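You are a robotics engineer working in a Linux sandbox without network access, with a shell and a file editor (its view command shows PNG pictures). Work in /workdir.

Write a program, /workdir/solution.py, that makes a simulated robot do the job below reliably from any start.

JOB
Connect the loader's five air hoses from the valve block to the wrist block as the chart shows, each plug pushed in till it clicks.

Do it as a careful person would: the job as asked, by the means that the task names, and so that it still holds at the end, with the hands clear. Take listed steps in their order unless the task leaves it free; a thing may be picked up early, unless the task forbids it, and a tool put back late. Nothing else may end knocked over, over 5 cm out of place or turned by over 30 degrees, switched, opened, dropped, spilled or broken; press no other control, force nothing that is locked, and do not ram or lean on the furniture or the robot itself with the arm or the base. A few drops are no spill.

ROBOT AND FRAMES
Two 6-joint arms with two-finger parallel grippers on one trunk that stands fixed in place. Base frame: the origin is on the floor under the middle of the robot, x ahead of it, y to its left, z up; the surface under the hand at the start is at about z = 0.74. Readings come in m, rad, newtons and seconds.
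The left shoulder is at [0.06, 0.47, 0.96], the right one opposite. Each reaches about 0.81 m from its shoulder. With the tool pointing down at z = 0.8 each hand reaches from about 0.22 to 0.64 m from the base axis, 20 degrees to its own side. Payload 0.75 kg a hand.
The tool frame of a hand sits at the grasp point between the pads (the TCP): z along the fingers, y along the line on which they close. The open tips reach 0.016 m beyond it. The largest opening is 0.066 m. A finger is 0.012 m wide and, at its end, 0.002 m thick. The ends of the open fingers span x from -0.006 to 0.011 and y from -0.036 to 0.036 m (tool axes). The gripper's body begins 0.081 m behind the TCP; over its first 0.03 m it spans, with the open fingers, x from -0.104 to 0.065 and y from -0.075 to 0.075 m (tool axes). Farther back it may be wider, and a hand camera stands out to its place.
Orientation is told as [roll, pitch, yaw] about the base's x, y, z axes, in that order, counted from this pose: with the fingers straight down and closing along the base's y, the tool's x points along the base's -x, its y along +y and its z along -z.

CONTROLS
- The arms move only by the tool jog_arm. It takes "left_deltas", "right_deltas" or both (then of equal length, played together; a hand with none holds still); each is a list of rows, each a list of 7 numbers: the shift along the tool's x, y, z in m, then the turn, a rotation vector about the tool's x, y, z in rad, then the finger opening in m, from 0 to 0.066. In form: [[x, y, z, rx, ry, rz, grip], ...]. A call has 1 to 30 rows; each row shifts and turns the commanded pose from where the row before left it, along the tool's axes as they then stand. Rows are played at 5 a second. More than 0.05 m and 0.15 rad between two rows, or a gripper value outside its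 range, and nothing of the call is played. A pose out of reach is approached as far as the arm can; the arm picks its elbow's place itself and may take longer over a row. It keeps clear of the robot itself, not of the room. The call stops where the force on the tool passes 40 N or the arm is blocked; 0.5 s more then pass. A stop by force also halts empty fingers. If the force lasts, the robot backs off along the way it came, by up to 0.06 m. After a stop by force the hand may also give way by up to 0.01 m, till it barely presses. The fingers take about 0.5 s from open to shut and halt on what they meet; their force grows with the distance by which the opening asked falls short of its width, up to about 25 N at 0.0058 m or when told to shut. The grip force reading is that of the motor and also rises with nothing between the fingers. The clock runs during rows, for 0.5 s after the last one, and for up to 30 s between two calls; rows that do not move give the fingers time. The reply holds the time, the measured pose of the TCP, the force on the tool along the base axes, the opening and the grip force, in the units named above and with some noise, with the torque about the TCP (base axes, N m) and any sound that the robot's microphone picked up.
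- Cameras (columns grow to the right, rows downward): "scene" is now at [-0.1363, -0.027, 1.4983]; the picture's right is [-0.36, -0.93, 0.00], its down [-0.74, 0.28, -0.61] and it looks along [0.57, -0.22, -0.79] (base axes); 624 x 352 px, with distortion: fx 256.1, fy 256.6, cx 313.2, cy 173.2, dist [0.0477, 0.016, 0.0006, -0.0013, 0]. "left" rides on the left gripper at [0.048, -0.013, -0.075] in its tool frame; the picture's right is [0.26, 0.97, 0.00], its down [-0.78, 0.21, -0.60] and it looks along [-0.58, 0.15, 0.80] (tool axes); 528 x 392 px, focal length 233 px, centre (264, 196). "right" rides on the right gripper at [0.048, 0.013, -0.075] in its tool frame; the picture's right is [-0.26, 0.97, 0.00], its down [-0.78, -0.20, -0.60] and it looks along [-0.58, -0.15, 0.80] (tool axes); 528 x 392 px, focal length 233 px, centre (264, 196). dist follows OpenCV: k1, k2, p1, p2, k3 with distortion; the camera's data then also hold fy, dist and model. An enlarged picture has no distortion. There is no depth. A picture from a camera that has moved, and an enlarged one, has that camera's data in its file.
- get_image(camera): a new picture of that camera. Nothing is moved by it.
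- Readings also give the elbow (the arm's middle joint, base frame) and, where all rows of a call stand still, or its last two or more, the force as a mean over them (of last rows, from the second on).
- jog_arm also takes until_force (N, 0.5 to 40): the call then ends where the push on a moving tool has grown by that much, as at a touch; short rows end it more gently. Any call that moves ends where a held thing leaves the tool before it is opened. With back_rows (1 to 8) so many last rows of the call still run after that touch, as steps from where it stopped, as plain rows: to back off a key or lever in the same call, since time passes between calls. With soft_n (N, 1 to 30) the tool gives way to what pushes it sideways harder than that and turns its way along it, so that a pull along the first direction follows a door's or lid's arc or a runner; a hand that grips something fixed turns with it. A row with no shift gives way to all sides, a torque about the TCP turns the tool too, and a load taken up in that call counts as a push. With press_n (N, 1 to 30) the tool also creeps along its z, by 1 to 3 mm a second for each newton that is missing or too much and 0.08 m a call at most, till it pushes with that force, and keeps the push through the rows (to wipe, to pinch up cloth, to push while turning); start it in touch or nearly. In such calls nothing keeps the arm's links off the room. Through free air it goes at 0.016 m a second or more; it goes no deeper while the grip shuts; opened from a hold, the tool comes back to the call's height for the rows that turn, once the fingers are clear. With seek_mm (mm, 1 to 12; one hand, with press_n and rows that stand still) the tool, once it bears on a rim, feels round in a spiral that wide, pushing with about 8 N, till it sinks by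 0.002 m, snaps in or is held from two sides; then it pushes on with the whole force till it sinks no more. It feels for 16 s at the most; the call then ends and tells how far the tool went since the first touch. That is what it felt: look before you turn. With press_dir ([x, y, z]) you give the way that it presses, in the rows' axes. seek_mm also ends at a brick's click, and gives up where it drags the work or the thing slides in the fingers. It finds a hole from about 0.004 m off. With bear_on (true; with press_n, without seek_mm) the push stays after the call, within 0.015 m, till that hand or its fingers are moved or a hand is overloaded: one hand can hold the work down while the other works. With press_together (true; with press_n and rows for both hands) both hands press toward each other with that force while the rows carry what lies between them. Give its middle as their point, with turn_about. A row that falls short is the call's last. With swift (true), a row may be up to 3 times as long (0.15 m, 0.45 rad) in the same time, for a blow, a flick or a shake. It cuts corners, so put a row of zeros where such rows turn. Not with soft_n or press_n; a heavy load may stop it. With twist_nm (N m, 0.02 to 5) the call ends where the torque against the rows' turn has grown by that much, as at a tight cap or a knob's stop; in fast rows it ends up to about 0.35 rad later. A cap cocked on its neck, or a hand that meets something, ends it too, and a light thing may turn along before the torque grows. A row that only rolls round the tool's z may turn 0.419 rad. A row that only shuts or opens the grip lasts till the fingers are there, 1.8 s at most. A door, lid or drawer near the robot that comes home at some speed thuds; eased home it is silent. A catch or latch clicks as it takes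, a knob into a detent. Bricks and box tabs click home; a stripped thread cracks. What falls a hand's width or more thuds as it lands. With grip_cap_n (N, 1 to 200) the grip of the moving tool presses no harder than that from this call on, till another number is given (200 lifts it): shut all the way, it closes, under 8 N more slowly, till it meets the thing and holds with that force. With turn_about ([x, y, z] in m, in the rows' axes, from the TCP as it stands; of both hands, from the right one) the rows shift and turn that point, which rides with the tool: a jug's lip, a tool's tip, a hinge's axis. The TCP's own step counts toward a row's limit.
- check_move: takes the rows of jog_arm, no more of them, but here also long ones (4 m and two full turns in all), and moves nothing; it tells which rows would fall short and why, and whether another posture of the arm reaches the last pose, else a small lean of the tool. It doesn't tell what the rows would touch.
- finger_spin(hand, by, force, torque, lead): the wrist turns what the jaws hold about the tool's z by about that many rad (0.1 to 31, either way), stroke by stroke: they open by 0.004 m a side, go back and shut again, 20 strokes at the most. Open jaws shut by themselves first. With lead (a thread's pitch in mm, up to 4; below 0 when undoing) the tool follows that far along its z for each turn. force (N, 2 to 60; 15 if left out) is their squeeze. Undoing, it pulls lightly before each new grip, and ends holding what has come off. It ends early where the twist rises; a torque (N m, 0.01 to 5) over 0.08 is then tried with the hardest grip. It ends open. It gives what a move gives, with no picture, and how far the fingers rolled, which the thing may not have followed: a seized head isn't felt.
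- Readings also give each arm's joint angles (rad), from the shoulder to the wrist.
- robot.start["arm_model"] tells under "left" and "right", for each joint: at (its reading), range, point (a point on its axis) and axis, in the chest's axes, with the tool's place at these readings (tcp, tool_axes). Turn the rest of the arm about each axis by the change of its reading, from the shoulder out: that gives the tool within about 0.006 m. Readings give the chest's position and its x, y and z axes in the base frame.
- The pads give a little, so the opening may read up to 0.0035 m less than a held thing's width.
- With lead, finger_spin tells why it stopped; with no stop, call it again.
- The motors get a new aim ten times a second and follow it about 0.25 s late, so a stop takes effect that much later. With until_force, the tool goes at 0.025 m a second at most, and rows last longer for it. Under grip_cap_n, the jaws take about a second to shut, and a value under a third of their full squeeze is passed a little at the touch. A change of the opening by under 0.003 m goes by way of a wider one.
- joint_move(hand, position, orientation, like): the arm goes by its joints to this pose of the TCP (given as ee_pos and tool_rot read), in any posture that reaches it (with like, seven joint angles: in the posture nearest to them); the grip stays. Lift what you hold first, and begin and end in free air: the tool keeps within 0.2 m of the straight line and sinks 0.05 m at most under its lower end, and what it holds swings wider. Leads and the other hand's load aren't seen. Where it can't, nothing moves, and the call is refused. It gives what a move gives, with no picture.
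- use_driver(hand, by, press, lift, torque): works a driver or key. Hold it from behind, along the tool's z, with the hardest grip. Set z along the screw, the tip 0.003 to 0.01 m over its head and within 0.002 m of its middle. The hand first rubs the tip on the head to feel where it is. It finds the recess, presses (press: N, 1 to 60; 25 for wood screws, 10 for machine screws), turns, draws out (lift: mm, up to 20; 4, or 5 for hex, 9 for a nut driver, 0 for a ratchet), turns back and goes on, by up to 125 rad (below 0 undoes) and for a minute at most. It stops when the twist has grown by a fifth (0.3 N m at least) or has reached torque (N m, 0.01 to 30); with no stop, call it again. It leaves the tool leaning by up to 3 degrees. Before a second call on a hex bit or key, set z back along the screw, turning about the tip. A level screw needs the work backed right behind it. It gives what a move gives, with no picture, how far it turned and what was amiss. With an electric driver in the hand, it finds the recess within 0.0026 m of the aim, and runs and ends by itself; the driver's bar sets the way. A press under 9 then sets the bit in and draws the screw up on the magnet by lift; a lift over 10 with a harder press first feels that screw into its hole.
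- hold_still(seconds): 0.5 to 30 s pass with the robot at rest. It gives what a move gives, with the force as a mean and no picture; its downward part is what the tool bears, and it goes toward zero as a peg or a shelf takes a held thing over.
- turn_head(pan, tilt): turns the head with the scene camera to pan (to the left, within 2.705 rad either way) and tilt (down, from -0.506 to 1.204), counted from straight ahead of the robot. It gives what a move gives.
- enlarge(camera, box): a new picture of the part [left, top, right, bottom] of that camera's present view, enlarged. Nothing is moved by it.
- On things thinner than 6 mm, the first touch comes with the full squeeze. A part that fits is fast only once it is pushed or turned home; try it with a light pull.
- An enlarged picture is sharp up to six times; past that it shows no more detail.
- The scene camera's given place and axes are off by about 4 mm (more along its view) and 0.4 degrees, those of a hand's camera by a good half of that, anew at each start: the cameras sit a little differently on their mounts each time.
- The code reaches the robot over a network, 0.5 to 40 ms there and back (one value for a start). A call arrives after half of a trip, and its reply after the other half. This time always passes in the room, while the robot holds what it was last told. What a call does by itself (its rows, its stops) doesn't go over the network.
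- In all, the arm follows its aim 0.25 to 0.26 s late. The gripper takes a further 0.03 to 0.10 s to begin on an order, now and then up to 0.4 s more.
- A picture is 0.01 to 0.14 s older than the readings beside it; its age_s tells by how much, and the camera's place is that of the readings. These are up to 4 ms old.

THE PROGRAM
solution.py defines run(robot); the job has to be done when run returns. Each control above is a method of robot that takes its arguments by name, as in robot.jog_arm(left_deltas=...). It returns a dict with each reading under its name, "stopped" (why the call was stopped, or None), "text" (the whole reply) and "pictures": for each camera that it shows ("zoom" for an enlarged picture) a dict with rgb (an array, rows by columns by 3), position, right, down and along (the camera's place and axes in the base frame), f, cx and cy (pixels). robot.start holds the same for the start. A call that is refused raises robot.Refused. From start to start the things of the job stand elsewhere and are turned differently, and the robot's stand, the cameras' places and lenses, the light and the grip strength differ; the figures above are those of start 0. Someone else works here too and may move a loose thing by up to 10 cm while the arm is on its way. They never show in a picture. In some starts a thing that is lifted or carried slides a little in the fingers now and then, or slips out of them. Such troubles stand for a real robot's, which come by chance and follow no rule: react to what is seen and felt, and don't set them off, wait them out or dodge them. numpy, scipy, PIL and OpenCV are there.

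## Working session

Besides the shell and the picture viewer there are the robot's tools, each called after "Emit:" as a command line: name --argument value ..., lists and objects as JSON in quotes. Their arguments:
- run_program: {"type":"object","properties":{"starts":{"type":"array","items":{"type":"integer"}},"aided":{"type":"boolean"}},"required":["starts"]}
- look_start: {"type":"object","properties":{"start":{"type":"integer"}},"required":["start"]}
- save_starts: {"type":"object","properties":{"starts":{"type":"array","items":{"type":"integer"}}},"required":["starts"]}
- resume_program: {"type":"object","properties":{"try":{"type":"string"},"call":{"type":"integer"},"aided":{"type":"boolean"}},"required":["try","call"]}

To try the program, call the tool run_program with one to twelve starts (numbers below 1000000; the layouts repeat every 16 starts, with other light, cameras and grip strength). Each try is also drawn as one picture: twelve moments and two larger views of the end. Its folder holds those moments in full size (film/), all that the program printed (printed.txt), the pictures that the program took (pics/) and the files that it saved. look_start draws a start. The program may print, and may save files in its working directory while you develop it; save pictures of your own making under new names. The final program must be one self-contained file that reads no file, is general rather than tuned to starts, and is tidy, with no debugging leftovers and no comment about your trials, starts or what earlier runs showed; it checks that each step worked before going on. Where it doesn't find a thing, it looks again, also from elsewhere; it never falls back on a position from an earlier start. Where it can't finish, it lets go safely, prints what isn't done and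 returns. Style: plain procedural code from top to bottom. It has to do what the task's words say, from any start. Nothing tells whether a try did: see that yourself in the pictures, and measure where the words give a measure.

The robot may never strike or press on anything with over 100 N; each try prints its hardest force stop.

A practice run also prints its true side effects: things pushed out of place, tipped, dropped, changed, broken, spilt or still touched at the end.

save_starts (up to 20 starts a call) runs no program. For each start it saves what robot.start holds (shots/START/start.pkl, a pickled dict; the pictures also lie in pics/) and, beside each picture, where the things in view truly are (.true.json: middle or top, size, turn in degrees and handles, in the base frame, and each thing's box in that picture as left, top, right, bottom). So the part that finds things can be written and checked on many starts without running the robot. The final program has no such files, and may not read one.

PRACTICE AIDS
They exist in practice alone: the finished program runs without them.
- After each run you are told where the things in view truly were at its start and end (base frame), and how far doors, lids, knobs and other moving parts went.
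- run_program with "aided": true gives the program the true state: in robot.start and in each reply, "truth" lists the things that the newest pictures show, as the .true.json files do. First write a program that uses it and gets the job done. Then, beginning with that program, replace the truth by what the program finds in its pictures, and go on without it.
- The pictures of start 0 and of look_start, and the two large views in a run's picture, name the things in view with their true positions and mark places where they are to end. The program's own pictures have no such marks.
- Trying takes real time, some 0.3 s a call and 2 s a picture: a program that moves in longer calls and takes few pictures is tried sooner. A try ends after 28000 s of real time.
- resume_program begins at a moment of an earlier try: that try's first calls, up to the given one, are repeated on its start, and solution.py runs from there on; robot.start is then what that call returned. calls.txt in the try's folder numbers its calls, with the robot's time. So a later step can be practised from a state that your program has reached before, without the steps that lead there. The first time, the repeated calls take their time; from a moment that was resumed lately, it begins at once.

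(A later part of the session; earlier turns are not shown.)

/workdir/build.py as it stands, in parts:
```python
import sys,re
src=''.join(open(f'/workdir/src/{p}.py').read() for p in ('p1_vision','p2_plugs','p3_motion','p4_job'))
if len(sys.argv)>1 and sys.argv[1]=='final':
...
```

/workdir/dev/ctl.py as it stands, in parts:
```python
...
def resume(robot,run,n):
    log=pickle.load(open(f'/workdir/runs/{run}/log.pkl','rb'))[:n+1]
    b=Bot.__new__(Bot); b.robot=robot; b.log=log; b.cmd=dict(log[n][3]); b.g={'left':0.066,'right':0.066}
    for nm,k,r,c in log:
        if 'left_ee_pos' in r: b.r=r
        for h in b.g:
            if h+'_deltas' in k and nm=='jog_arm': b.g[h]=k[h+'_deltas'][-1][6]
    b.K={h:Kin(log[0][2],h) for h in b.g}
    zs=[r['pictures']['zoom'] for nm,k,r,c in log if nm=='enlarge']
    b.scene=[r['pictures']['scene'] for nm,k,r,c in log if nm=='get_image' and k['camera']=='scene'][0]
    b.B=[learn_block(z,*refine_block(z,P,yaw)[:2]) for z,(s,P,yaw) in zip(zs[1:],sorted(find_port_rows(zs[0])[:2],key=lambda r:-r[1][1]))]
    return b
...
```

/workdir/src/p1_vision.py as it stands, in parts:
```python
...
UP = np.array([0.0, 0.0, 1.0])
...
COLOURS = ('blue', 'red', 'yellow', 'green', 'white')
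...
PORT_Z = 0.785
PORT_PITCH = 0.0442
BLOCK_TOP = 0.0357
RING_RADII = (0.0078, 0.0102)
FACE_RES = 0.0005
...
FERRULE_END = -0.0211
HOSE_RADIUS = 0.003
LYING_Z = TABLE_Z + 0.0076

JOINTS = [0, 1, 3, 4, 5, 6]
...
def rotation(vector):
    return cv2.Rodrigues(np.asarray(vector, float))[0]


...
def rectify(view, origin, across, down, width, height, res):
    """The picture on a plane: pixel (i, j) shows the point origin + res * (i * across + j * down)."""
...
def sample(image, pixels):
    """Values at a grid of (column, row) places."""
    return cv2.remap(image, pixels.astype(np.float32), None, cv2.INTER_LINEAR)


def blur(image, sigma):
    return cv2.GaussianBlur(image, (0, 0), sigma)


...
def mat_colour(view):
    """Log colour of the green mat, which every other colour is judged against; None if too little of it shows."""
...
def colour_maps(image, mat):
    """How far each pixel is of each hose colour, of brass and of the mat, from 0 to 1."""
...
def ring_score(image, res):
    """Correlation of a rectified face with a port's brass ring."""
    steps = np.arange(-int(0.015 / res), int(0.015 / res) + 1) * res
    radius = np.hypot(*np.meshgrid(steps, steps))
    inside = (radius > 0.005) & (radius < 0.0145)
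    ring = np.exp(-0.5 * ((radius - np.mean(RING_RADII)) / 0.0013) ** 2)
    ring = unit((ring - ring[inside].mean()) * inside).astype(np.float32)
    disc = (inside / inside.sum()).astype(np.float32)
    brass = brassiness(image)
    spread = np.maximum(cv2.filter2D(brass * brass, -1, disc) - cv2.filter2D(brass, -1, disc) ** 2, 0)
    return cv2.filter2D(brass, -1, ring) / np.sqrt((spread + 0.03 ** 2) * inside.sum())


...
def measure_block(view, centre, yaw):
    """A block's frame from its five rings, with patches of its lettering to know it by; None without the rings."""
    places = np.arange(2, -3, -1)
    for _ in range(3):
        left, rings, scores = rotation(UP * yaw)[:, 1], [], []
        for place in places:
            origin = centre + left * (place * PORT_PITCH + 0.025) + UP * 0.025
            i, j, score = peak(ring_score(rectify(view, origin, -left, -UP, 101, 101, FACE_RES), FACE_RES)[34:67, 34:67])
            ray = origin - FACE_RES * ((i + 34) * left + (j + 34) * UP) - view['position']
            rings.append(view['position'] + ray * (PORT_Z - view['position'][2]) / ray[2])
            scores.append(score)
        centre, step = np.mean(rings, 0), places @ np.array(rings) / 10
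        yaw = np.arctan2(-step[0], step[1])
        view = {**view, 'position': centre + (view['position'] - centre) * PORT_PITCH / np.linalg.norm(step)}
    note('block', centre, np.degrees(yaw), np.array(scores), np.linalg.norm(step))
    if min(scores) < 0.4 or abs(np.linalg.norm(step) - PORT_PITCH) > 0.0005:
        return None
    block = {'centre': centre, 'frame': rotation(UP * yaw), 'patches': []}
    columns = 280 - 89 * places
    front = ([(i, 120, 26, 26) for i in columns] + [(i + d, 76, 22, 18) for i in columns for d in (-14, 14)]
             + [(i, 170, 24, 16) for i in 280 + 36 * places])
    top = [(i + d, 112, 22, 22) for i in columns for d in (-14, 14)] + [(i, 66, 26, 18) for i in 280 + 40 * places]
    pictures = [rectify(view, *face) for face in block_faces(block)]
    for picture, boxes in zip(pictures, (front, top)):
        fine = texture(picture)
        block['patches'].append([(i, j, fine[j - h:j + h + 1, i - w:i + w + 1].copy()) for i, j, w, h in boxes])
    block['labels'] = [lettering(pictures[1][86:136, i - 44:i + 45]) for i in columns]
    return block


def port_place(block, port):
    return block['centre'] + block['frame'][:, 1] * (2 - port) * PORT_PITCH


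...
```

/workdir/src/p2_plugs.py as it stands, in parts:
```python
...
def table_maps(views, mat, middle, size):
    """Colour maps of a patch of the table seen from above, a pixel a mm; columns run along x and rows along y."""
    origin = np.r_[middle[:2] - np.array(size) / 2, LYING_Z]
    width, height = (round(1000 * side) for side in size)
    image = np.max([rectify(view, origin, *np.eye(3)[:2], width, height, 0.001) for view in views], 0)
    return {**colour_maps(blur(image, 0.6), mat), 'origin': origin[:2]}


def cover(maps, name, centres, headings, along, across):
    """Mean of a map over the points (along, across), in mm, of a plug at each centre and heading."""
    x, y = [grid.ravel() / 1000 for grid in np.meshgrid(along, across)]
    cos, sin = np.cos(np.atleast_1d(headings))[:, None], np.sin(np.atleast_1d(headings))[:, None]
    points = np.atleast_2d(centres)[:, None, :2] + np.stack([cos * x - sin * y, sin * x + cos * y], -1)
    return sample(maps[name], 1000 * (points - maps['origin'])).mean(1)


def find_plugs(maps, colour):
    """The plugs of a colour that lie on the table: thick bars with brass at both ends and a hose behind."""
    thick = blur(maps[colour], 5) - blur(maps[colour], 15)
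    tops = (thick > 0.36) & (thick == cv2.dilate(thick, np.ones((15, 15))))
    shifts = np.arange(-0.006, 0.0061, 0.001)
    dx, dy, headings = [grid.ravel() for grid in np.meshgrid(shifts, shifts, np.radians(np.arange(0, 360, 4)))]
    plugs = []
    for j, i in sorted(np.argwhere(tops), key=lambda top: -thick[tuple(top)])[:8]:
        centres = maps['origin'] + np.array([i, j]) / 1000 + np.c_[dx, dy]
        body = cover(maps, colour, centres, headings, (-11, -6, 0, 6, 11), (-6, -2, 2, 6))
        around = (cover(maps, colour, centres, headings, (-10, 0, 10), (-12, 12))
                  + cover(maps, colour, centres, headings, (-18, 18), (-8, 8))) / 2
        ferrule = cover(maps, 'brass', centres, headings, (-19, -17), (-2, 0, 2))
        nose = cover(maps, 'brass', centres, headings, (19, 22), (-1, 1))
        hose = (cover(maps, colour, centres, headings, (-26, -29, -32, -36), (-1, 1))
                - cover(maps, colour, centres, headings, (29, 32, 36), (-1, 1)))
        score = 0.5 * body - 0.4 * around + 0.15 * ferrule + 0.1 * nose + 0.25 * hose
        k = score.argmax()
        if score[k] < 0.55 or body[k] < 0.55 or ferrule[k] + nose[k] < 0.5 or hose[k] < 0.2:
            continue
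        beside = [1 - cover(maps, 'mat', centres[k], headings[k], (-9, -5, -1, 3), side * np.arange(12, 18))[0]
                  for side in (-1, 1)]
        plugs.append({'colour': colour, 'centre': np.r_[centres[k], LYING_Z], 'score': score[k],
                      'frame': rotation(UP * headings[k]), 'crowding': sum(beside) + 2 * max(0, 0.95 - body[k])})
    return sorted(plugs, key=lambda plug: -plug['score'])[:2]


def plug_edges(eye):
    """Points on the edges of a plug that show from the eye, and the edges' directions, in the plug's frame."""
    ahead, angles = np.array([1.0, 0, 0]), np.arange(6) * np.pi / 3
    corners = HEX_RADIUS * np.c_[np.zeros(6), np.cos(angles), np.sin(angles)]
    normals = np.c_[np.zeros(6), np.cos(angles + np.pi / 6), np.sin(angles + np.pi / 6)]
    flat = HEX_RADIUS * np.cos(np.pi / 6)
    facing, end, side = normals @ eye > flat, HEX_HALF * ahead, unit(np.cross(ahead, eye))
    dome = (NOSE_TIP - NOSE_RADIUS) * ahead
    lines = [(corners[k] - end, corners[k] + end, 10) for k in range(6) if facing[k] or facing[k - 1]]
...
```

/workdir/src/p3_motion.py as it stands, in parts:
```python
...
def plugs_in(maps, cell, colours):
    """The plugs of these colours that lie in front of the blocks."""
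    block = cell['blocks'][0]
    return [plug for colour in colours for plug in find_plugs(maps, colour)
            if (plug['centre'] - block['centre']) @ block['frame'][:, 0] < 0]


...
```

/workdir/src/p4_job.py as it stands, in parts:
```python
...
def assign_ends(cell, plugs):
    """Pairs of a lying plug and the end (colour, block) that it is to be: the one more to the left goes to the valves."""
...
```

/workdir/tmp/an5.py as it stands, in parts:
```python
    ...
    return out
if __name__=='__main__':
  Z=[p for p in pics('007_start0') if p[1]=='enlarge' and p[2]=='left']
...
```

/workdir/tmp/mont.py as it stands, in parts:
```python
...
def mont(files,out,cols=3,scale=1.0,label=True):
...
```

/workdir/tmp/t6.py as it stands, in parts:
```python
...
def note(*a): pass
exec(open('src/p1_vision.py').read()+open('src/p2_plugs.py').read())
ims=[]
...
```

```bash
cd /workdir; sed -n 1,75p runs/019_start0/notes.txt | cut -c1-220; echo ...; tail -40 runs/019_start0/notes.txt | cut -c1-260
```

```text
[6] block [0.515 0.08  0.785] -0.1862 [0.909 0.915 0.915 0.917 0.913] 0.0442
[7] block [ 0.514 -0.202  0.785] -0.1951 [0.945 0.946 0.946 0.942 0.942] 0.0442
[8] chart 0 [0.252 0.969 0.99  0.988 0.989] [0.252 0.255 0.535 0.594 0.134]
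[8] chart 0 [-0.181  0.946  0.929  0.869  0.923] [0.075 0.046 0.246 0.235 0.223]
[8] chart 4 [0.969 0.99  0.988 0.989 0.918] [0.255 0.535 0.594 0.134 0.503]
[8] chart 4 [0.946 0.929 0.869 0.923 0.958] [0.046 0.246 0.235 0.223 0.187]
[10] locate [ 4.259 -0.907  0.003] [ 3.533 -1.083 -1.104] 24
[10] error left [ 4.259 -0.907  0.003] [ 3.533 -1.083 -1.104]
[14] locate [-1.121  3.677  3.549] [ 0.069 -1.37   1.476] 25
[14] error right [-1.121  3.677  3.549] [ 0.069 -1.37   1.476]
[17] plug ('red', 0) [0.477 0.203 0.748] 76.0 0.9902 crowding 0.2522
[17] plug ('yellow', 0) [0.402 0.153 0.748] 88.0 0.9995 crowding 0.029
[17] plug ('green', 0) [0.369 0.057 0.748] 72.0 0.9967 crowding 0.0
[17] plug ('yellow', 1) [ 0.442 -0.3    0.748] -96.0 0.996 crowding 0.3101
[17] plug ('green', 1) [ 0.312 -0.399  0.748] -84.0 0.992 crowding 0.0
[17] plug ('white', 0) [0.305 0.123 0.748] 76.0 0.9996 crowding 0.0
[17] plug ('red', 1) [ 0.358 -0.243  0.748] -104.0 0.9999 crowding 0.1953
[17] plug ('blue', 1) [ 0.278 -0.232  0.748] -80.0 0.9918 crowding 0.5593
[17] plug ('white', 1) [ 0.321 -0.325  0.748] -72.0 0.9922 crowding 0.9609
[18] check left every row is in reach
[18] plan ('red', 0) left pitch 26.0 roll -16.0 cost 0.675
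[21] close 0.6547 [-2.079  0.918 -8.251] [ 1.921  3.918 -8.251] crowding 0.0
[23] close 0.6495 [-1.052 -1.39   2.021] [ 1.948  2.61  -6.23 ] crowding 0.1842
[26]   touch [ 0.309  1.82  -7.206] [-8.4  6.1  7.3]
[27] gripped 0.0143 24.9 [-3.414 -0.166 20.135]
[29] hold 0.6383 [-5.127  3.957 18.544] [-0.912  0.029  0.409] 0.0143
[29] insert ('red', 0) roll 0.0
[32] locate [-1.049  0.802 -1.413] [-0.156 -0.036 -0.415] 19
[32] error left [ 3.21  -0.106 -1.41 ] [ 3.373 -1.134 -1.516]
[34]   glide -0.03 [-32.394   3.025  -0.522] [-4.9  4.8  0.9] None
[35] hold 0.6353 [-4.558  3.677 17.628] [-0.914  0.033  0.405] 0.0143
[35] ring [-1.342  0.372] size -0.0031 arc 51 height 0.711 rms 0.0567
[35] sight [-0.446 -1.381  0.569] nose [-33.732   1.495   0.759]
[36]   glide -0.023 [-23.596   0.673   0.455] [-5.9  5.7  2. ] None
[37]   glide -0.017 [-16.306   0.151  -0.012] [-6.   4.6  1.7] None
[38]   glide -0.012 [-12.447  -1.417   0.685] [-3.6  3.3  2. ] None
[39] hold 0.6069 [-4.746  3.78  17.529] [-0.916  0.033  0.4  ] 0.0143
[39] ring [ 0.05 -0.05] size -0.0009 arc 49 height 0.7242 rms 0.103
[39] sight [-0.11   0.036  0.007] nose [-12.422  -1.288   1.008]
[40]   glide -0.008 [-8.044 -0.418  0.247] [-5.3  5.2  1.4] None
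[41]   glide -0.005 [-4.981 -0.537 -0.494] [-5.6  5.8  1.3] None
[42]   glide -0.002 [-2.775  0.886 -0.263] [-4.8  5.2  1.2] None
[43]   glide 0.001 [2.151 0.414 0.405] [-6.5  6.3  1.3] None
[44]   glide 0.004 [2.685 0.338 0.374] [-5.9  6.   3.1] None
[45]   glide 0.006 [ 4.67   0.482 -0.106] [-10.5   8.5   3.9] None
[46]   push 2 [7.02  0.418 0.046] [-12.2   8.3   5.4] 0.0142 None
[47]   push 4 [ 8.866  0.714 -0.341] [-12.    5.4   6.2] 0.0142 None
[48] HEARD snap
[48]   push 6 [11.844  0.918 -0.291] [-13.1   5.4   3.2] 0.0142 snap
[49]   eased [12.072  0.623 -0.32 ] [-7.   5.9  3.4]
[51] == after ('red', 0) seated 59.7
[55] plug ('red', 1) [ 0.364 -0.241  0.748] -80.0 1.0 crowding 0.0054
[55] plug ('yellow', 0) [0.402 0.153 0.748] 88.0 0.9976 crowding 0.0273
[55] plug ('yellow', 1) [ 0.442 -0.301  0.748] -96.0 0.9965 crowding 0.2965
[55] plug ('green', 1) [ 0.311 -0.399  0.748] -84.0 0.9945 crowding 0.0
[55] plug ('white', 0) [0.304 0.123 0.748] 76.0 0.9997 crowding 0.0
[55] plug ('green', 0) [0.367 0.057 0.748] 68.0 0.6908 crowding 0.5816
[55] plug ('blue', 1) [ 0.278 -0.232  0.748] -80.0 0.9928 crowding 0.5374
[55] plug ('white', 1) [ 0.321 -0.325  0.748] -72.0 0.992 crowding 0.9609
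[56] check right every row is in reach
[56] plan ('red', 1) right pitch 26.0 roll 0.0 cost 0.0
[59] close 0.5594 [ 0.145  3.27  -1.771] [-0.855  1.27  -1.771] crowding 0.0
[61] close 0.5836 [0.293 0.839 1.494] [-0.707  3.839 -0.277] crowding 0.1656
[64]   touch [ 0.931  0.239 -6.625] [1.  0.8 3.3]
[65]   touch [ 0.464  0.152 -4.616] [-0.2  2.3  6.3]
[66]   touch [ 0.583  0.265 -4.563] [-1.8  1.7  9.4]
[67] gripped 0.0165 24.7 [-2.877 -1.819 18.192]
[69] hold 0.6061 [-4.049 -1.564 18.262] [-0.915  0.017  0.404] 0.0162
[69] insert ('red', 1) roll 0.0
[72] locate [0.885 0.147 0.19 ] [-0.016 -0.049 -0.363] 20
[72] error right [-0.236  3.823  3.74 ] [ 0.049 -1.419  1.113]
[74]   glide -0.03 [-33.198  -1.264  -0.113] [-5.5 -6.3  1.8] None
[75] hold 0.5754 [-5.283 -1.429 18.333] [-0.922  0.012  0.387] 0.0162
[75] ring [ 1.267 -1.11 ] size -0.0039 arc 60 height 0.7003 rms 0.0917
[75] sight [-0.552  1.33  -0.863] nose [-32.597   0.053  -0.07 ]
...
[352]   eased [12.882  0.454  0.326] [-5.2 -2.7  0.6]
[354] == after ('blue', 1) seated 398.9
[361] plug ('blue', 0) [0.207 0.153 0.748] 112.0 0.9924 crowding 0.0
[362] check left every row is in reach
[362] plan ('blue', 0) left pitch 26.0 roll 8.0 cost 0.2344
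[365] close 0.609 [-7.125 -2.434 -6.504] [-3.125  1.566 -6.504] crowding 0.0002
[367] close 0.6262 [ 0.558 -0.932  1.117] [-2.442  2.068 -5.387] crowding 0.0083
[370]   touch [ 0.145  0.949 -7.819] [-0.1 -0.6  1.4]
[371] STOP left None ["left hand out of reach, approached as far as the arm can: row 1 (row 1: the arm would meet the robot's body; short by 0.003 m and 0.0 rad)"]
[371]   touch [ 0.118  0.907 -7.364] [-0.1 -0.5  3.2]
[372] gripped 0.0151 24.7 [-2.031  2.648 21.101]
[374] hold 0.6008 [-2.625  4.165 23.389] [-0.914  0.016  0.406] 0.0142
[374] insert ('blue', 0) roll 8.0
[377] locate [2.129 2.601 2.546] [0.052 0.053 0.071] 14
[377] error left [3.412 0.144 0.032] [ 3.477 -1.106 -1.348]
[379]   glide -0.03 [-32.373   1.93    1.371] [-2.4  3.2 -0.2] None
[380] hold 0.6398 [-2.499  3.96  23.667] [-0.909  0.019  0.416] 0.0142
[380] ring [-1.502  0.28 ] size 0.0011 arc 51 height 0.63 rms 0.0803
[380] sight [ 0.155 -1.474  0.203] nose [-32.22    0.413   0.98 ]
[381]   glide -0.023 [-26.779  -1.122  -1.851] [-5.1  4.2  2.2] None
[382]   glide -0.017 [-17.39   -0.168   0.019] [-5.   4.9  2.1] None
[383]   glide -0.012 [-11.613  -0.264  -0.198] [-4.5  5.3  1.2] None
[384] hold 0.6278 [-3.088  4.607 24.773] [-0.914  0.034  0.404] 0.0142
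[384] ring [-0.208  0.038] size -0.0004 arc 44 height 0.6131 rms 0.0865
[384] sight [-0.049 -0.218  0.063] nose [-10.659   0.575  -0.414]
[385]   glide -0.008 [-7.437  0.925 -0.184] [-5.7  4.8  1.2] None
[386]   glide -0.005 [-5.245 -0.404  0.615] [-5.9  4.8  2.8] None
[387]   glide -0.002 [-1.982  0.237 -0.232] [-5.9  5.4  1.7] None
[388]   glide 0.001 [ 0.177 -0.165 -0.757] [-5.3  3.8  1. ] None
[389]   glide 0.004 [ 3.703 -0.24  -0.332] [-7.1  4.3  1.8] None
[390]   glide 0.006 [ 3.902 -0.155 -0.461] [-6.9  3.6  3.1] None
[391]   push 2 [ 6.364 -0.119 -0.292] [-10.5   6.7   2.7] 0.0142 None
[392]   push 4 [ 8.393  0.155 -0.313] [-9.9  4.4  2.2] 0.0142 None
[393]   push 6 [ 9.538  0.175 -0.473] [-14.3   4.6   4.2] 0.0142 None
[394]   push 8 [10.29   0.196 -0.471] [-16.1   4.8   3.2] 0.0142 None
[395]   push 10 [12.317  0.25  -0.64 ] [-18.5   6.5   1.1] 0.0142 None
[396] HEARD snap
[396]   push 12 [14.906  0.682 -0.699] [-22.2   8.5   1.6] 0.0142 snap
[397]   eased [14.683  0.332 -1.09 ] [-6.4  3.9  2.8]
[399] == after ('blue', 0) seated 452.3
```

View /workdir/runs/019_start0/film.png

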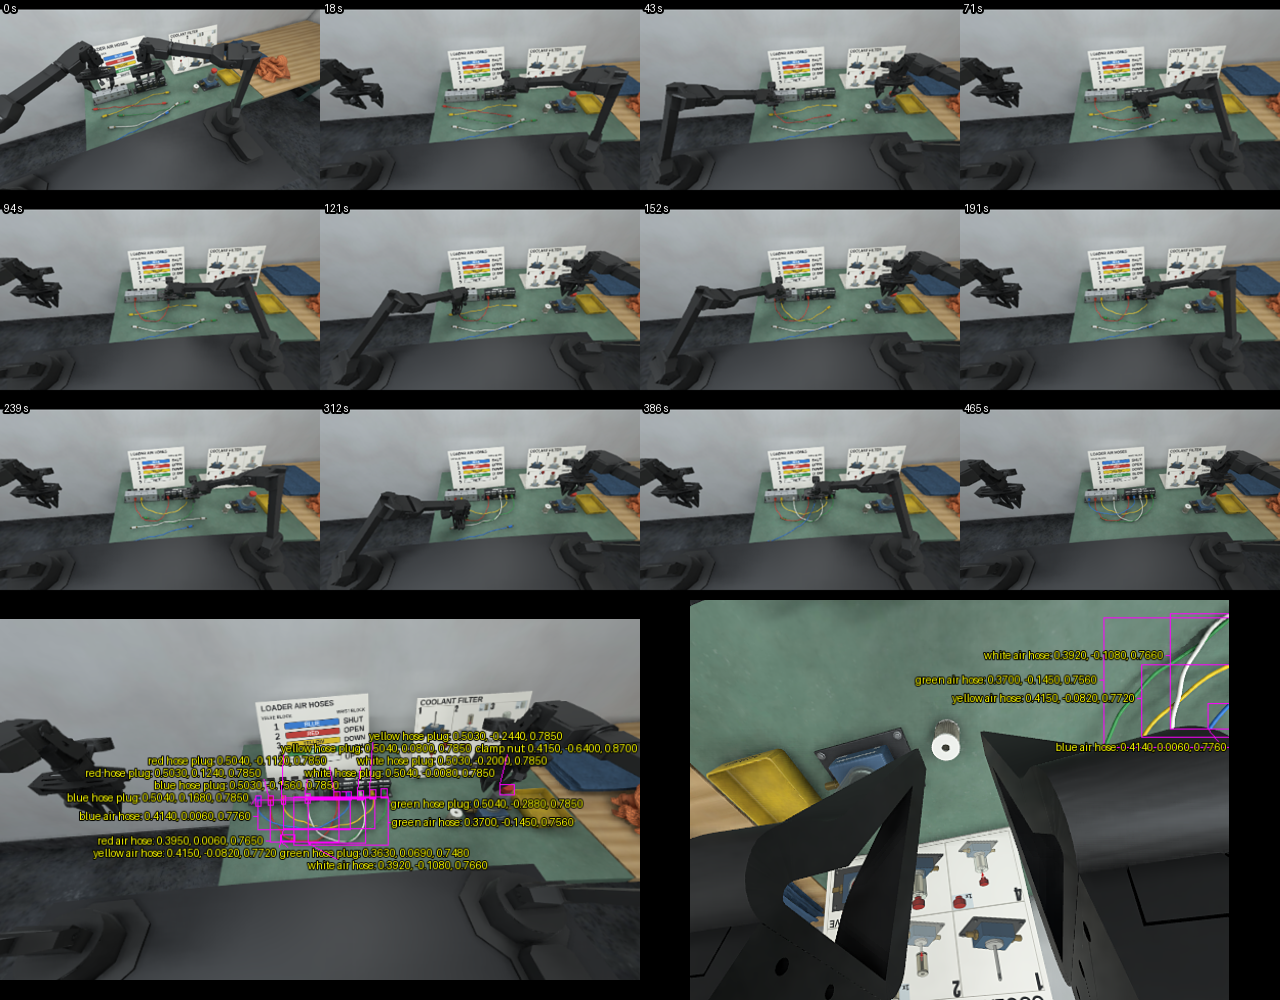

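```bash
cd /workdir; cat > tmp/L.py <<'E'
import sys,pickle,glob,time,numpy as np,cv2,types
sys.path.insert(0,'/workdir/tmp'); from mont import mont
np.set_printoptions(precision=3,suppress=True,linewidth=200)
N=[]
def note(*a): N.append(a)
def note_state(*a): pass
exec(''.join(open(f'/workdir/src/{p}.py').read() for p in ('p1_vision','p2_plugs','p3_motion','p4_job')))
def load(run): return pickle.load(open(f'/workdir/runs/{run}/log.pkl','rb'))
def view(run,log,n): return {**log[n-1][2]['view'],'rgb':cv2.imread(f'/workdir/runs/{run}/v{n:04d}.png')[...,::-1].copy()}
def tables(run,log):
    I=[i+1 for i,(n,k,r) in enumerate(log) if n=='enlarge' and k['camera']=='scene' and 0.29<(k['box'][2]-k['box'][0])/2/256<0.36 and r['view']['along'][2]<-0.72]
    return [i for i in I if i+1 in I and i>10]
def top(run,log,i,x=(0.17,0.57),y=(-0.52,0.36),res=0.0012):
    o=np.array([x[1],y[1],LYING_Z])
    im=np.max([rectify(view(run,log,j),o,np.array([0,-1.,0]),np.array([-1.,0,0]),int((y[1]-y[0])/res),int((x[1]-x[0])/res),res) for j in (i,i+1)],0)[...,::-1].astype(np.uint8).copy()
    cv2.putText(im,f'{run} {i}',(3,14),0,0.45,(255,0,255),1); return im
if __name__=='__main__':
    run=sys.argv[1]; log=load(run)
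    if len(sys.argv)==2: mont([top(run,log,i,res=0.0014) for i in tables(run,log)],'/workdir/tmp/a.png',3)
    else: mont([f'/workdir/runs/{run}/v{int(n):04d}.png' for n in sys.argv[2:]],'/workdir/tmp/a.png',3)
E
python3 tmp/L.py 019_start0; grep -E "gripped|touch|HEARD|plan|push.*snap|hold" runs/019_start0/notes.txt | cut -c1-120 | awk '!/hold/ || !(seen[$0]++ || n++%3)' | head -90
```

```text
[18] plan ('red', 0) left pitch 26.0 roll -16.0 cost 0.675
[26]   touch [ 0.309  1.82  -7.206] [-8.4  6.1  7.3]
[27] gripped 0.0143 24.9 [-3.414 -0.166 20.135]
[29] hold 0.6383 [-5.127  3.957 18.544] [-0.912  0.029  0.409] 0.0143
[48] HEARD snap
[48]   push 6 [11.844  0.918 -0.291] [-13.1   5.4   3.2] 0.0142 snap
[56] plan ('red', 1) right pitch 26.0 roll 0.0 cost 0.0
[64]   touch [ 0.931  0.239 -6.625] [1.  0.8 3.3]
[65]   touch [ 0.464  0.152 -4.616] [-0.2  2.3  6.3]
[66]   touch [ 0.583  0.265 -4.563] [-1.8  1.7  9.4]
[67] gripped 0.0165 24.7 [-2.877 -1.819 18.192]
[69] hold 0.6061 [-4.049 -1.564 18.262] [-0.915  0.017  0.404] 0.0162
[92] HEARD snap
[92]   push 14 [13.59   0.214 -0.271] [-21.9  -6.1  -0.8] 0.0162 snap
[100] plan ('yellow', 0) left pitch 26.0 roll 0.0 cost 0.0
[108]   touch [ 0.471  0.62  -4.691] [ 1.8 -1.5  1.8]
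[109]   touch [ 0.07  -0.116 -2.826] [ 0.8 -1.7  1.9]
[110]   touch [ 0.371 -0.331 -1.082] [-0.1 -1.7  3.1]
[111]   touch [ 0.375 -0.534 -0.861] [ 3.1 -6.9  7.4]
[112] gripped 0.0161 25.0 [-3.007  6.202 14.424]
[114] hold 0.5926 [-3.906  3.929 14.682] [-0.915 -0.016  0.403] 0.0161
[136] HEARD snap
[136]   push 12 [14.364  0.709 -0.725] [-22.6  10.3   2.1] 0.0162 snap
[144] plan ('yellow', 1) right pitch 26.0 roll 0.0 cost 0.1289
[152]   touch [-0.205 -0.481 -5.564] [-4.7 -4.   2.8]
[153]   touch [-0.61   0.75  -2.363] [-2.8 -3.4  3.3]
[154]   touch [-0.689  1.139 -2.213] [-4.3 -1.5  8.2]
[155] gripped 0.0162 25.2 [-2.303 -3.853 16.331]
[157] hold 0.5599 [-2.9   -1.454 18.741] [-0.914  0.019  0.406] 0.0162
[178] HEARD snap
[178]   push 10 [13.692  0.417 -0.942] [-12.2  -0.9   0.3] 0.0162 snap
[186] plan ('green', 1) right pitch 26.0 roll 0.0 cost 0.2417
[194]   touch [-0.316  0.066 -6.195] [1.  1.5 1.1]
[195]   touch [ 0.32  -0.469 -3.835] [1.1 2.7 6.8]
[196]   touch [ 0.299 -0.177 -3.602] [-1.   3.  15.3]
[197] gripped 0.0165 24.4 [-2.995 -1.891 17.809]
[199] hold 0.5779 [-4.891 -1.516 18.71 ] [-0.913  0.019  0.407] 0.0162
[221] HEARD snap
[221]   push 12 [13.27   0.672 -0.261] [-20.8  -3.2   0.4] 0.0162 snap
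[229] plan ('white', 1) right pitch 26.0 roll 0.0 cost 0.079
[237]   touch [ 0.08  -0.364 -6.368] [0.8 1.7 2.6]
[238]   touch [-0.562 -0.05  -3.385] [0.5 1.7 4.4]
[239]   touch [-0.597  0.156 -3.256] [-0.6  2.4  9.9]
[240] gripped 0.0162 25.0 [-1.892 -1.259 17.161]
[242] hold 0.5433 [-3.411 -1.645 18.083] [-0.915  0.002  0.403] 0.0162
[263] HEARD snap
[263]   push 10 [12.122  0.003 -0.662] [-17.1  -4.7  -0.7] 0.0162 snap
[271] plan ('white', 0) left pitch 26.0 roll 0.0 cost 0.3941
[279]   touch [ 0.184  0.771 -6.509] [-0.2 -0.8  2.6]
[280]   touch [-0.566 -0.644 -2.917] [ 0.  -0.9  1.9]
[281]   touch [-0.556 -0.403 -1.141] [-0.1 -2.   5.9]
[282]   touch [-0.41  -0.696 -0.99 ] [ 1.  -3.6 12.7]
[283] gripped 0.0164 24.6 [-2.51   6.282 14.891]
[285] hold 0.5522 [-2.066  3.782 12.624] [-0.914 -0.002  0.406] 0.0164
[306] HEARD snap
[306]   push 10 [13.235  0.187 -0.836] [-18.    8.9   0.2] 0.0162 snap
[314] plan ('blue', 1) right pitch 26.0 roll 0.0 cost 0.0447
[322]   touch [-0.552 -0.439 -6.339] [-1.1 -0.7  2. ]
[323]   touch [-0.257 -0.322 -3.368] [-1.8 -0.7  4.5]
[324]   touch [-0.365  0.054 -3.204] [-1.5  1.4 11.7]
[325] gripped 0.0163 25.0 [-2.328 -3.422 17.207]
[327] hold 0.5712 [-3.346 -0.985 17.456] [-0.911  0.045  0.409] 0.0163
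[351] HEARD snap
[351]   push 16 [12.357  0.81   0.051] [-21.9  -3.3  -2.2] 0.0163 snap
[362] plan ('blue', 0) left pitch 26.0 roll 8.0 cost 0.2344
[370]   touch [ 0.145  0.949 -7.819] [-0.1 -0.6  1.4]
[371]   touch [ 0.118  0.907 -7.364] [-0.1 -0.5  3.2]
[372] gripped 0.0151 24.7 [-2.031  2.648 21.101]
[374] hold 0.6008 [-2.625  4.165 23.389] [-0.914  0.016  0.406] 0.0142
[396] HEARD snap
[396]   push 12 [14.906  0.682 -0.699] [-22.2   8.5   1.6] 0.0142 snap
```

View /workdir/tmp/a.png

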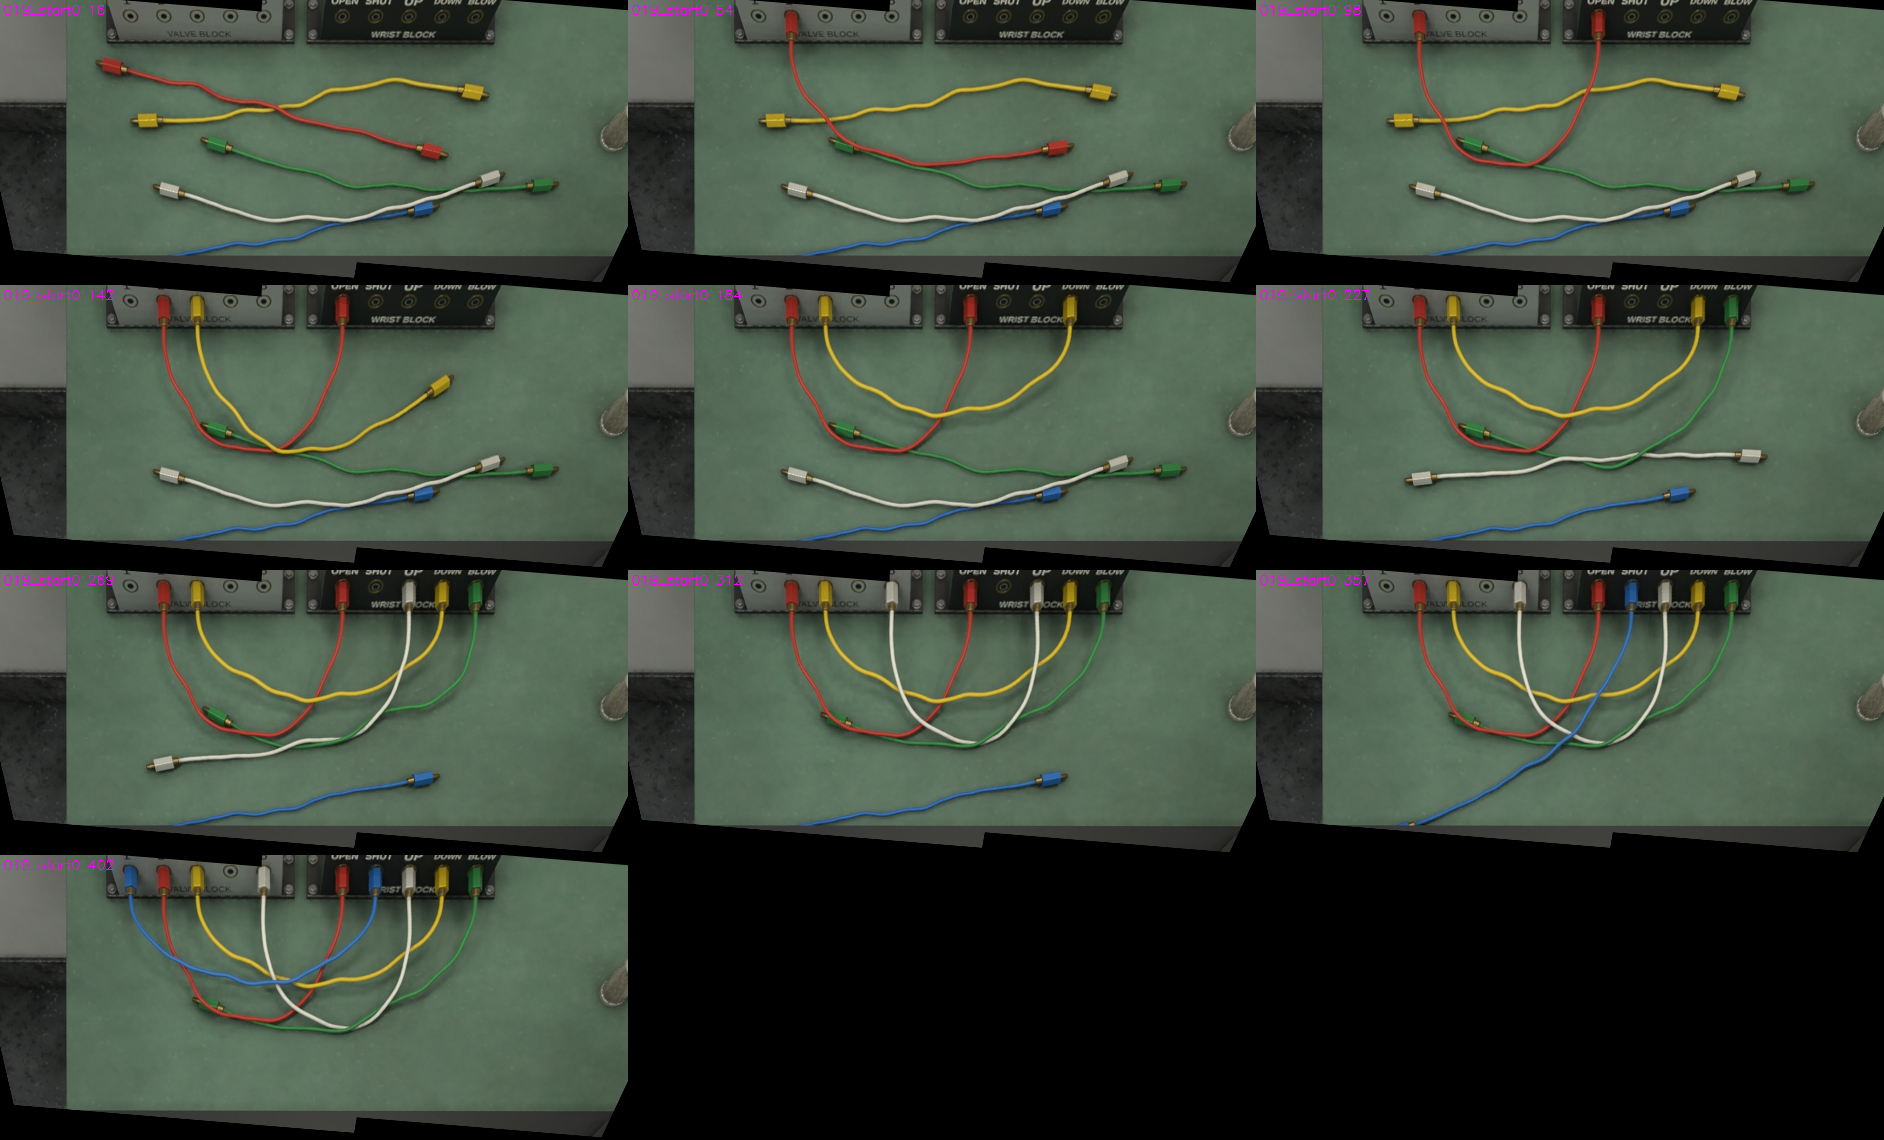

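```bash
cd /workdir; python3 - <<'E'
s=open('src/p1_vision.py').read()
s=s.replace("PORT_PITCH = 0.0442","PORT_PITCH = 0.044").replace("RING_RADII = (0.0078, 0.0102)","RING_RADIUS = 0.00896").replace("np.mean(RING_RADII)","RING_RADIUS").replace("BLOCK_TOP = 0.0357","BLOCK_TOP = 0.0355")
s=s.replace("columns = 280 - 89 * places","columns = 280 - 88 * places")
s=s.replace("HOSE_RADIUS = 0.003\n","HOSE_RADIUS = 0.003\nHOSE_LENGTH = 0.43\n")
open('src/p1_vision.py','w').write(s)
s=open('src/p2_plugs.py').read()
s=s.replace("np.mean(RING_RADII)","RING_RADIUS")
s=s.replace('''    """Colour maps of a patch of the table seen from above, a pixel a mm; columns run along x and rows along y."""''','''    """Colour maps of a patch of the table from above, a pixel a mm with columns along x and rows along y.

    Under (colour, 'gap') is each point's distance from the nearest thing of that colour.
    """''')
s=s.replace('''    return {**colour_maps(blur(image, 0.6), mat), 'origin': origin[:2]}
''','''    maps = {**colour_maps(blur(image, 0.6), mat), 'origin': origin[:2]}
    for colour in COLOURS:
        solid = cv2.morphologyEx((maps[colour] > 0.5).astype(np.uint8), cv2.MORPH_OPEN, np.ones((3, 3)))
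        maps[colour, 'gap'] = np.minimum(cv2.distanceTransform(1 - solid, cv2.DIST_L2, 5), 100) / 1000
    return maps
''')
a=s.index("def cover("); b=s.index("def find_plugs")
s=s[:a]+'''def values_at(maps, name, centres, headings=0.0, along=0, across=0):
    """A map's values at the points (along, across), in mm, from each centre with its heading; a row for each."""
    x, y = [grid.ravel() / 1000 for grid in np.meshgrid(along, across)]
    cos, sin = np.cos(np.atleast_1d(headings))[:, None], np.sin(np.atleast_1d(headings))[:, None]
    points = np.atleast_2d(centres)[:, None, :2] + np.stack([cos * x - sin * y, sin * x + cos * y], -1)
    return sample(maps[name], 1000 * (points - maps['origin']))


def cover(maps, name, centres, headings, along, across):
    return values_at(maps, name, centres, headings, along, across).mean(1)


'''+s[b:]
a=s.index("        beside = [1 - cover"); b=s.index("    return sorted(plugs")
s=s[:a]+'''        gaps = {other: values_at(maps, (other, 'gap'), centres[k], headings[k], (-8, -4, 0, 3)).min()
                for other in COLOURS if other != colour}
        plugs.append({'colour': colour, 'centre': np.r_[centres[k], LYING_Z], 'frame': rotation(UP * headings[k]),
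                      'score': score[k], 'gaps': gaps})
'''+s[b:]
s=s.replace('''def plug_edges(eye):''','''def find_hose(maps, colour):
    """Points along a hose, its heading at each, and how far each lies from the hoses of other colours."""
    thin = blur(maps[colour], 1.5) - blur(maps[colour], 6)
    centres = maps['origin'] + np.argwhere(thin[::2, ::2] > 0.4)[:1000, ::-1] * 0.002
    if len(centres) == 0:
        return np.zeros((0, 3)), np.zeros(0), np.zeros(0)
    turns = np.radians(np.arange(0, 180, 6))
    fits = np.array([cover(maps, colour, centres, turn, (-14, -9, -4, 0, 4, 9, 14), (-1.5, 0, 1.5))
                     - cover(maps, colour, centres, turn, (-9, 0, 9), (-9, -6, 6, 9)) for turn in turns])
    centres, headings = centres[fits.max(0) > 0.85], turns[fits.argmax(0)][fits.max(0) > 0.85]
    if len(centres) == 0:
        return np.zeros((0, 3)), np.zeros(0), np.zeros(0)
    gaps = np.min([values_at(maps, (other, 'gap'), centres, headings, (-6, 0, 6)).min(1)
                   for other in COLOURS if other != colour], 0)
    return np.c_[centres, np.full(len(centres), LYING_Z)], headings, gaps


def plug_edges(eye):''')
open('src/p2_plugs.py','w').write(s)
E
cat > tmp/t7.py <<'E'
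from L import *
def hose_curve(ends):
    (a,da),(b,db)=ends
    t=np.linspace(0,1,40)[:,None]
    for handle in np.arange(0.04,0.3,0.01):
        curve=(1-t)**3*a+3*(1-t)**2*t*(a+handle*da)+3*(1-t)*t**2*(b+handle*db)+t**3*b
        if np.linalg.norm(np.diff(curve,axis=0),axis=1).sum()>HOSE_LENGTH: break
    return curve
run='019_start0'; log=load(run); T=tables(run,log); ims=[]
chart={'blue': (0, 1), 'red': (1, 0), 'yellow': (2, 3), 'green': (3, 4), 'white': (4, 2)}
B=[dict(centre=np.array([0.515,0.08,0.785]),frame=np.eye(3)),dict(centre=np.array([0.514,-0.202,0.785]),frame=np.eye(3))]
cell=dict(blocks=B,chart=chart,seated=set())
seq=[('red',0),('red',1),('yellow',0),('yellow',1),('green',1),('white',1),('white',0),('blue',1),('blue',0)]
for k,(i,j) in enumerate(zip(T,T[1:])):
    V=[view(run,log,i),view(run,log,i+1)]; M=table_maps(V,mat_colour(V[0]),np.array([0.345,-0.08]),(0.38,0.9))
    P=dict((e,p) for p,e in assign_ends(cell,plugs_in(M,cell,COLOURS)))
    print(k,{e:round(1000*float(min(p['gaps'].values()))) for e,p in P.items()})
    cell['seated'].add(seq[k]); c=seq[k][0]; im=top(run,log,j,res=0.0014)
    px=lambda p:(int((0.36-p[1])/0.0014),int((0.57-p[0])/0.0014))
    try:
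        ends=[(port_place(B[s],chart[c][s])-[0.034,0,0],np.array([-1.,0,-0.3])) if (c,s) in cell['seated'] else (P[c,s]['centre']-0.021*P[c,s]['frame'][:,0],-0.5*P[c,s]['frame'][:,0]) for s in (0,1)]
        cam=V[0]['position']
        for p in hose_curve(ends): p[2]=max(p[2],0.743); cv2.circle(im,px(cam+(p-cam)*(LYING_Z-cam[2])/(p[2]-cam[2])),1,(255,0,255),-1)
    except KeyError: pass
    V=[view(run,log,j),view(run,log,j+1)]; M=table_maps(V,mat_colour(V[0]),np.array([0.345,-0.08]),(0.38,0.9))
    for p,h,g in zip(*find_hose(M,'green')): cv2.circle(im,px(p),1,(255,255,0) if g>0.011 else (0,0,0),-1)
    ims.append(im)
mont(ims,'/workdir/tmp/a.png',3)
E
cd tmp; python3 t7.py
```

```text
0 {('blue', 1): 8, ('red', 1): 51, ('red', 0): 38, ('yellow', 0): 56, ('yellow', 1): 78, ('green', 0): 33, ('green', 1): 54, ('white', 0): 76, ('white', 1): 10}
1 {('blue', 1): 8, ('red', 1): 53, ('yellow', 0): 46, ('yellow', 1): 79, ('green', 1): 54, ('green', 0): 5, ('white', 0): 76, ('white', 1): 10}
2 {('blue', 1): 8, ('yellow', 0): 37, ('yellow', 1): 78, ('green', 0): 13, ('green', 1): 54, ('white', 0): 68, ('white', 1): 10}
3 {('blue', 1): 8, ('yellow', 1): 90, ('green', 1): 54, ('green', 0): 12, ('white', 0): 70, ('white', 1): 10}
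4 {('blue', 1): 8, ('green', 0): 11, ('green', 1): 54, ('white', 0): 70, ('white', 1): 10}
5 {('blue', 1): 52, ('green', 0): 11, ('white', 0): 74, ('white', 1): 87}
6 {('blue', 1): 99, ('green', 0): 10, ('white', 0): 77}
7 {('blue', 1): 87}
8 {}
```

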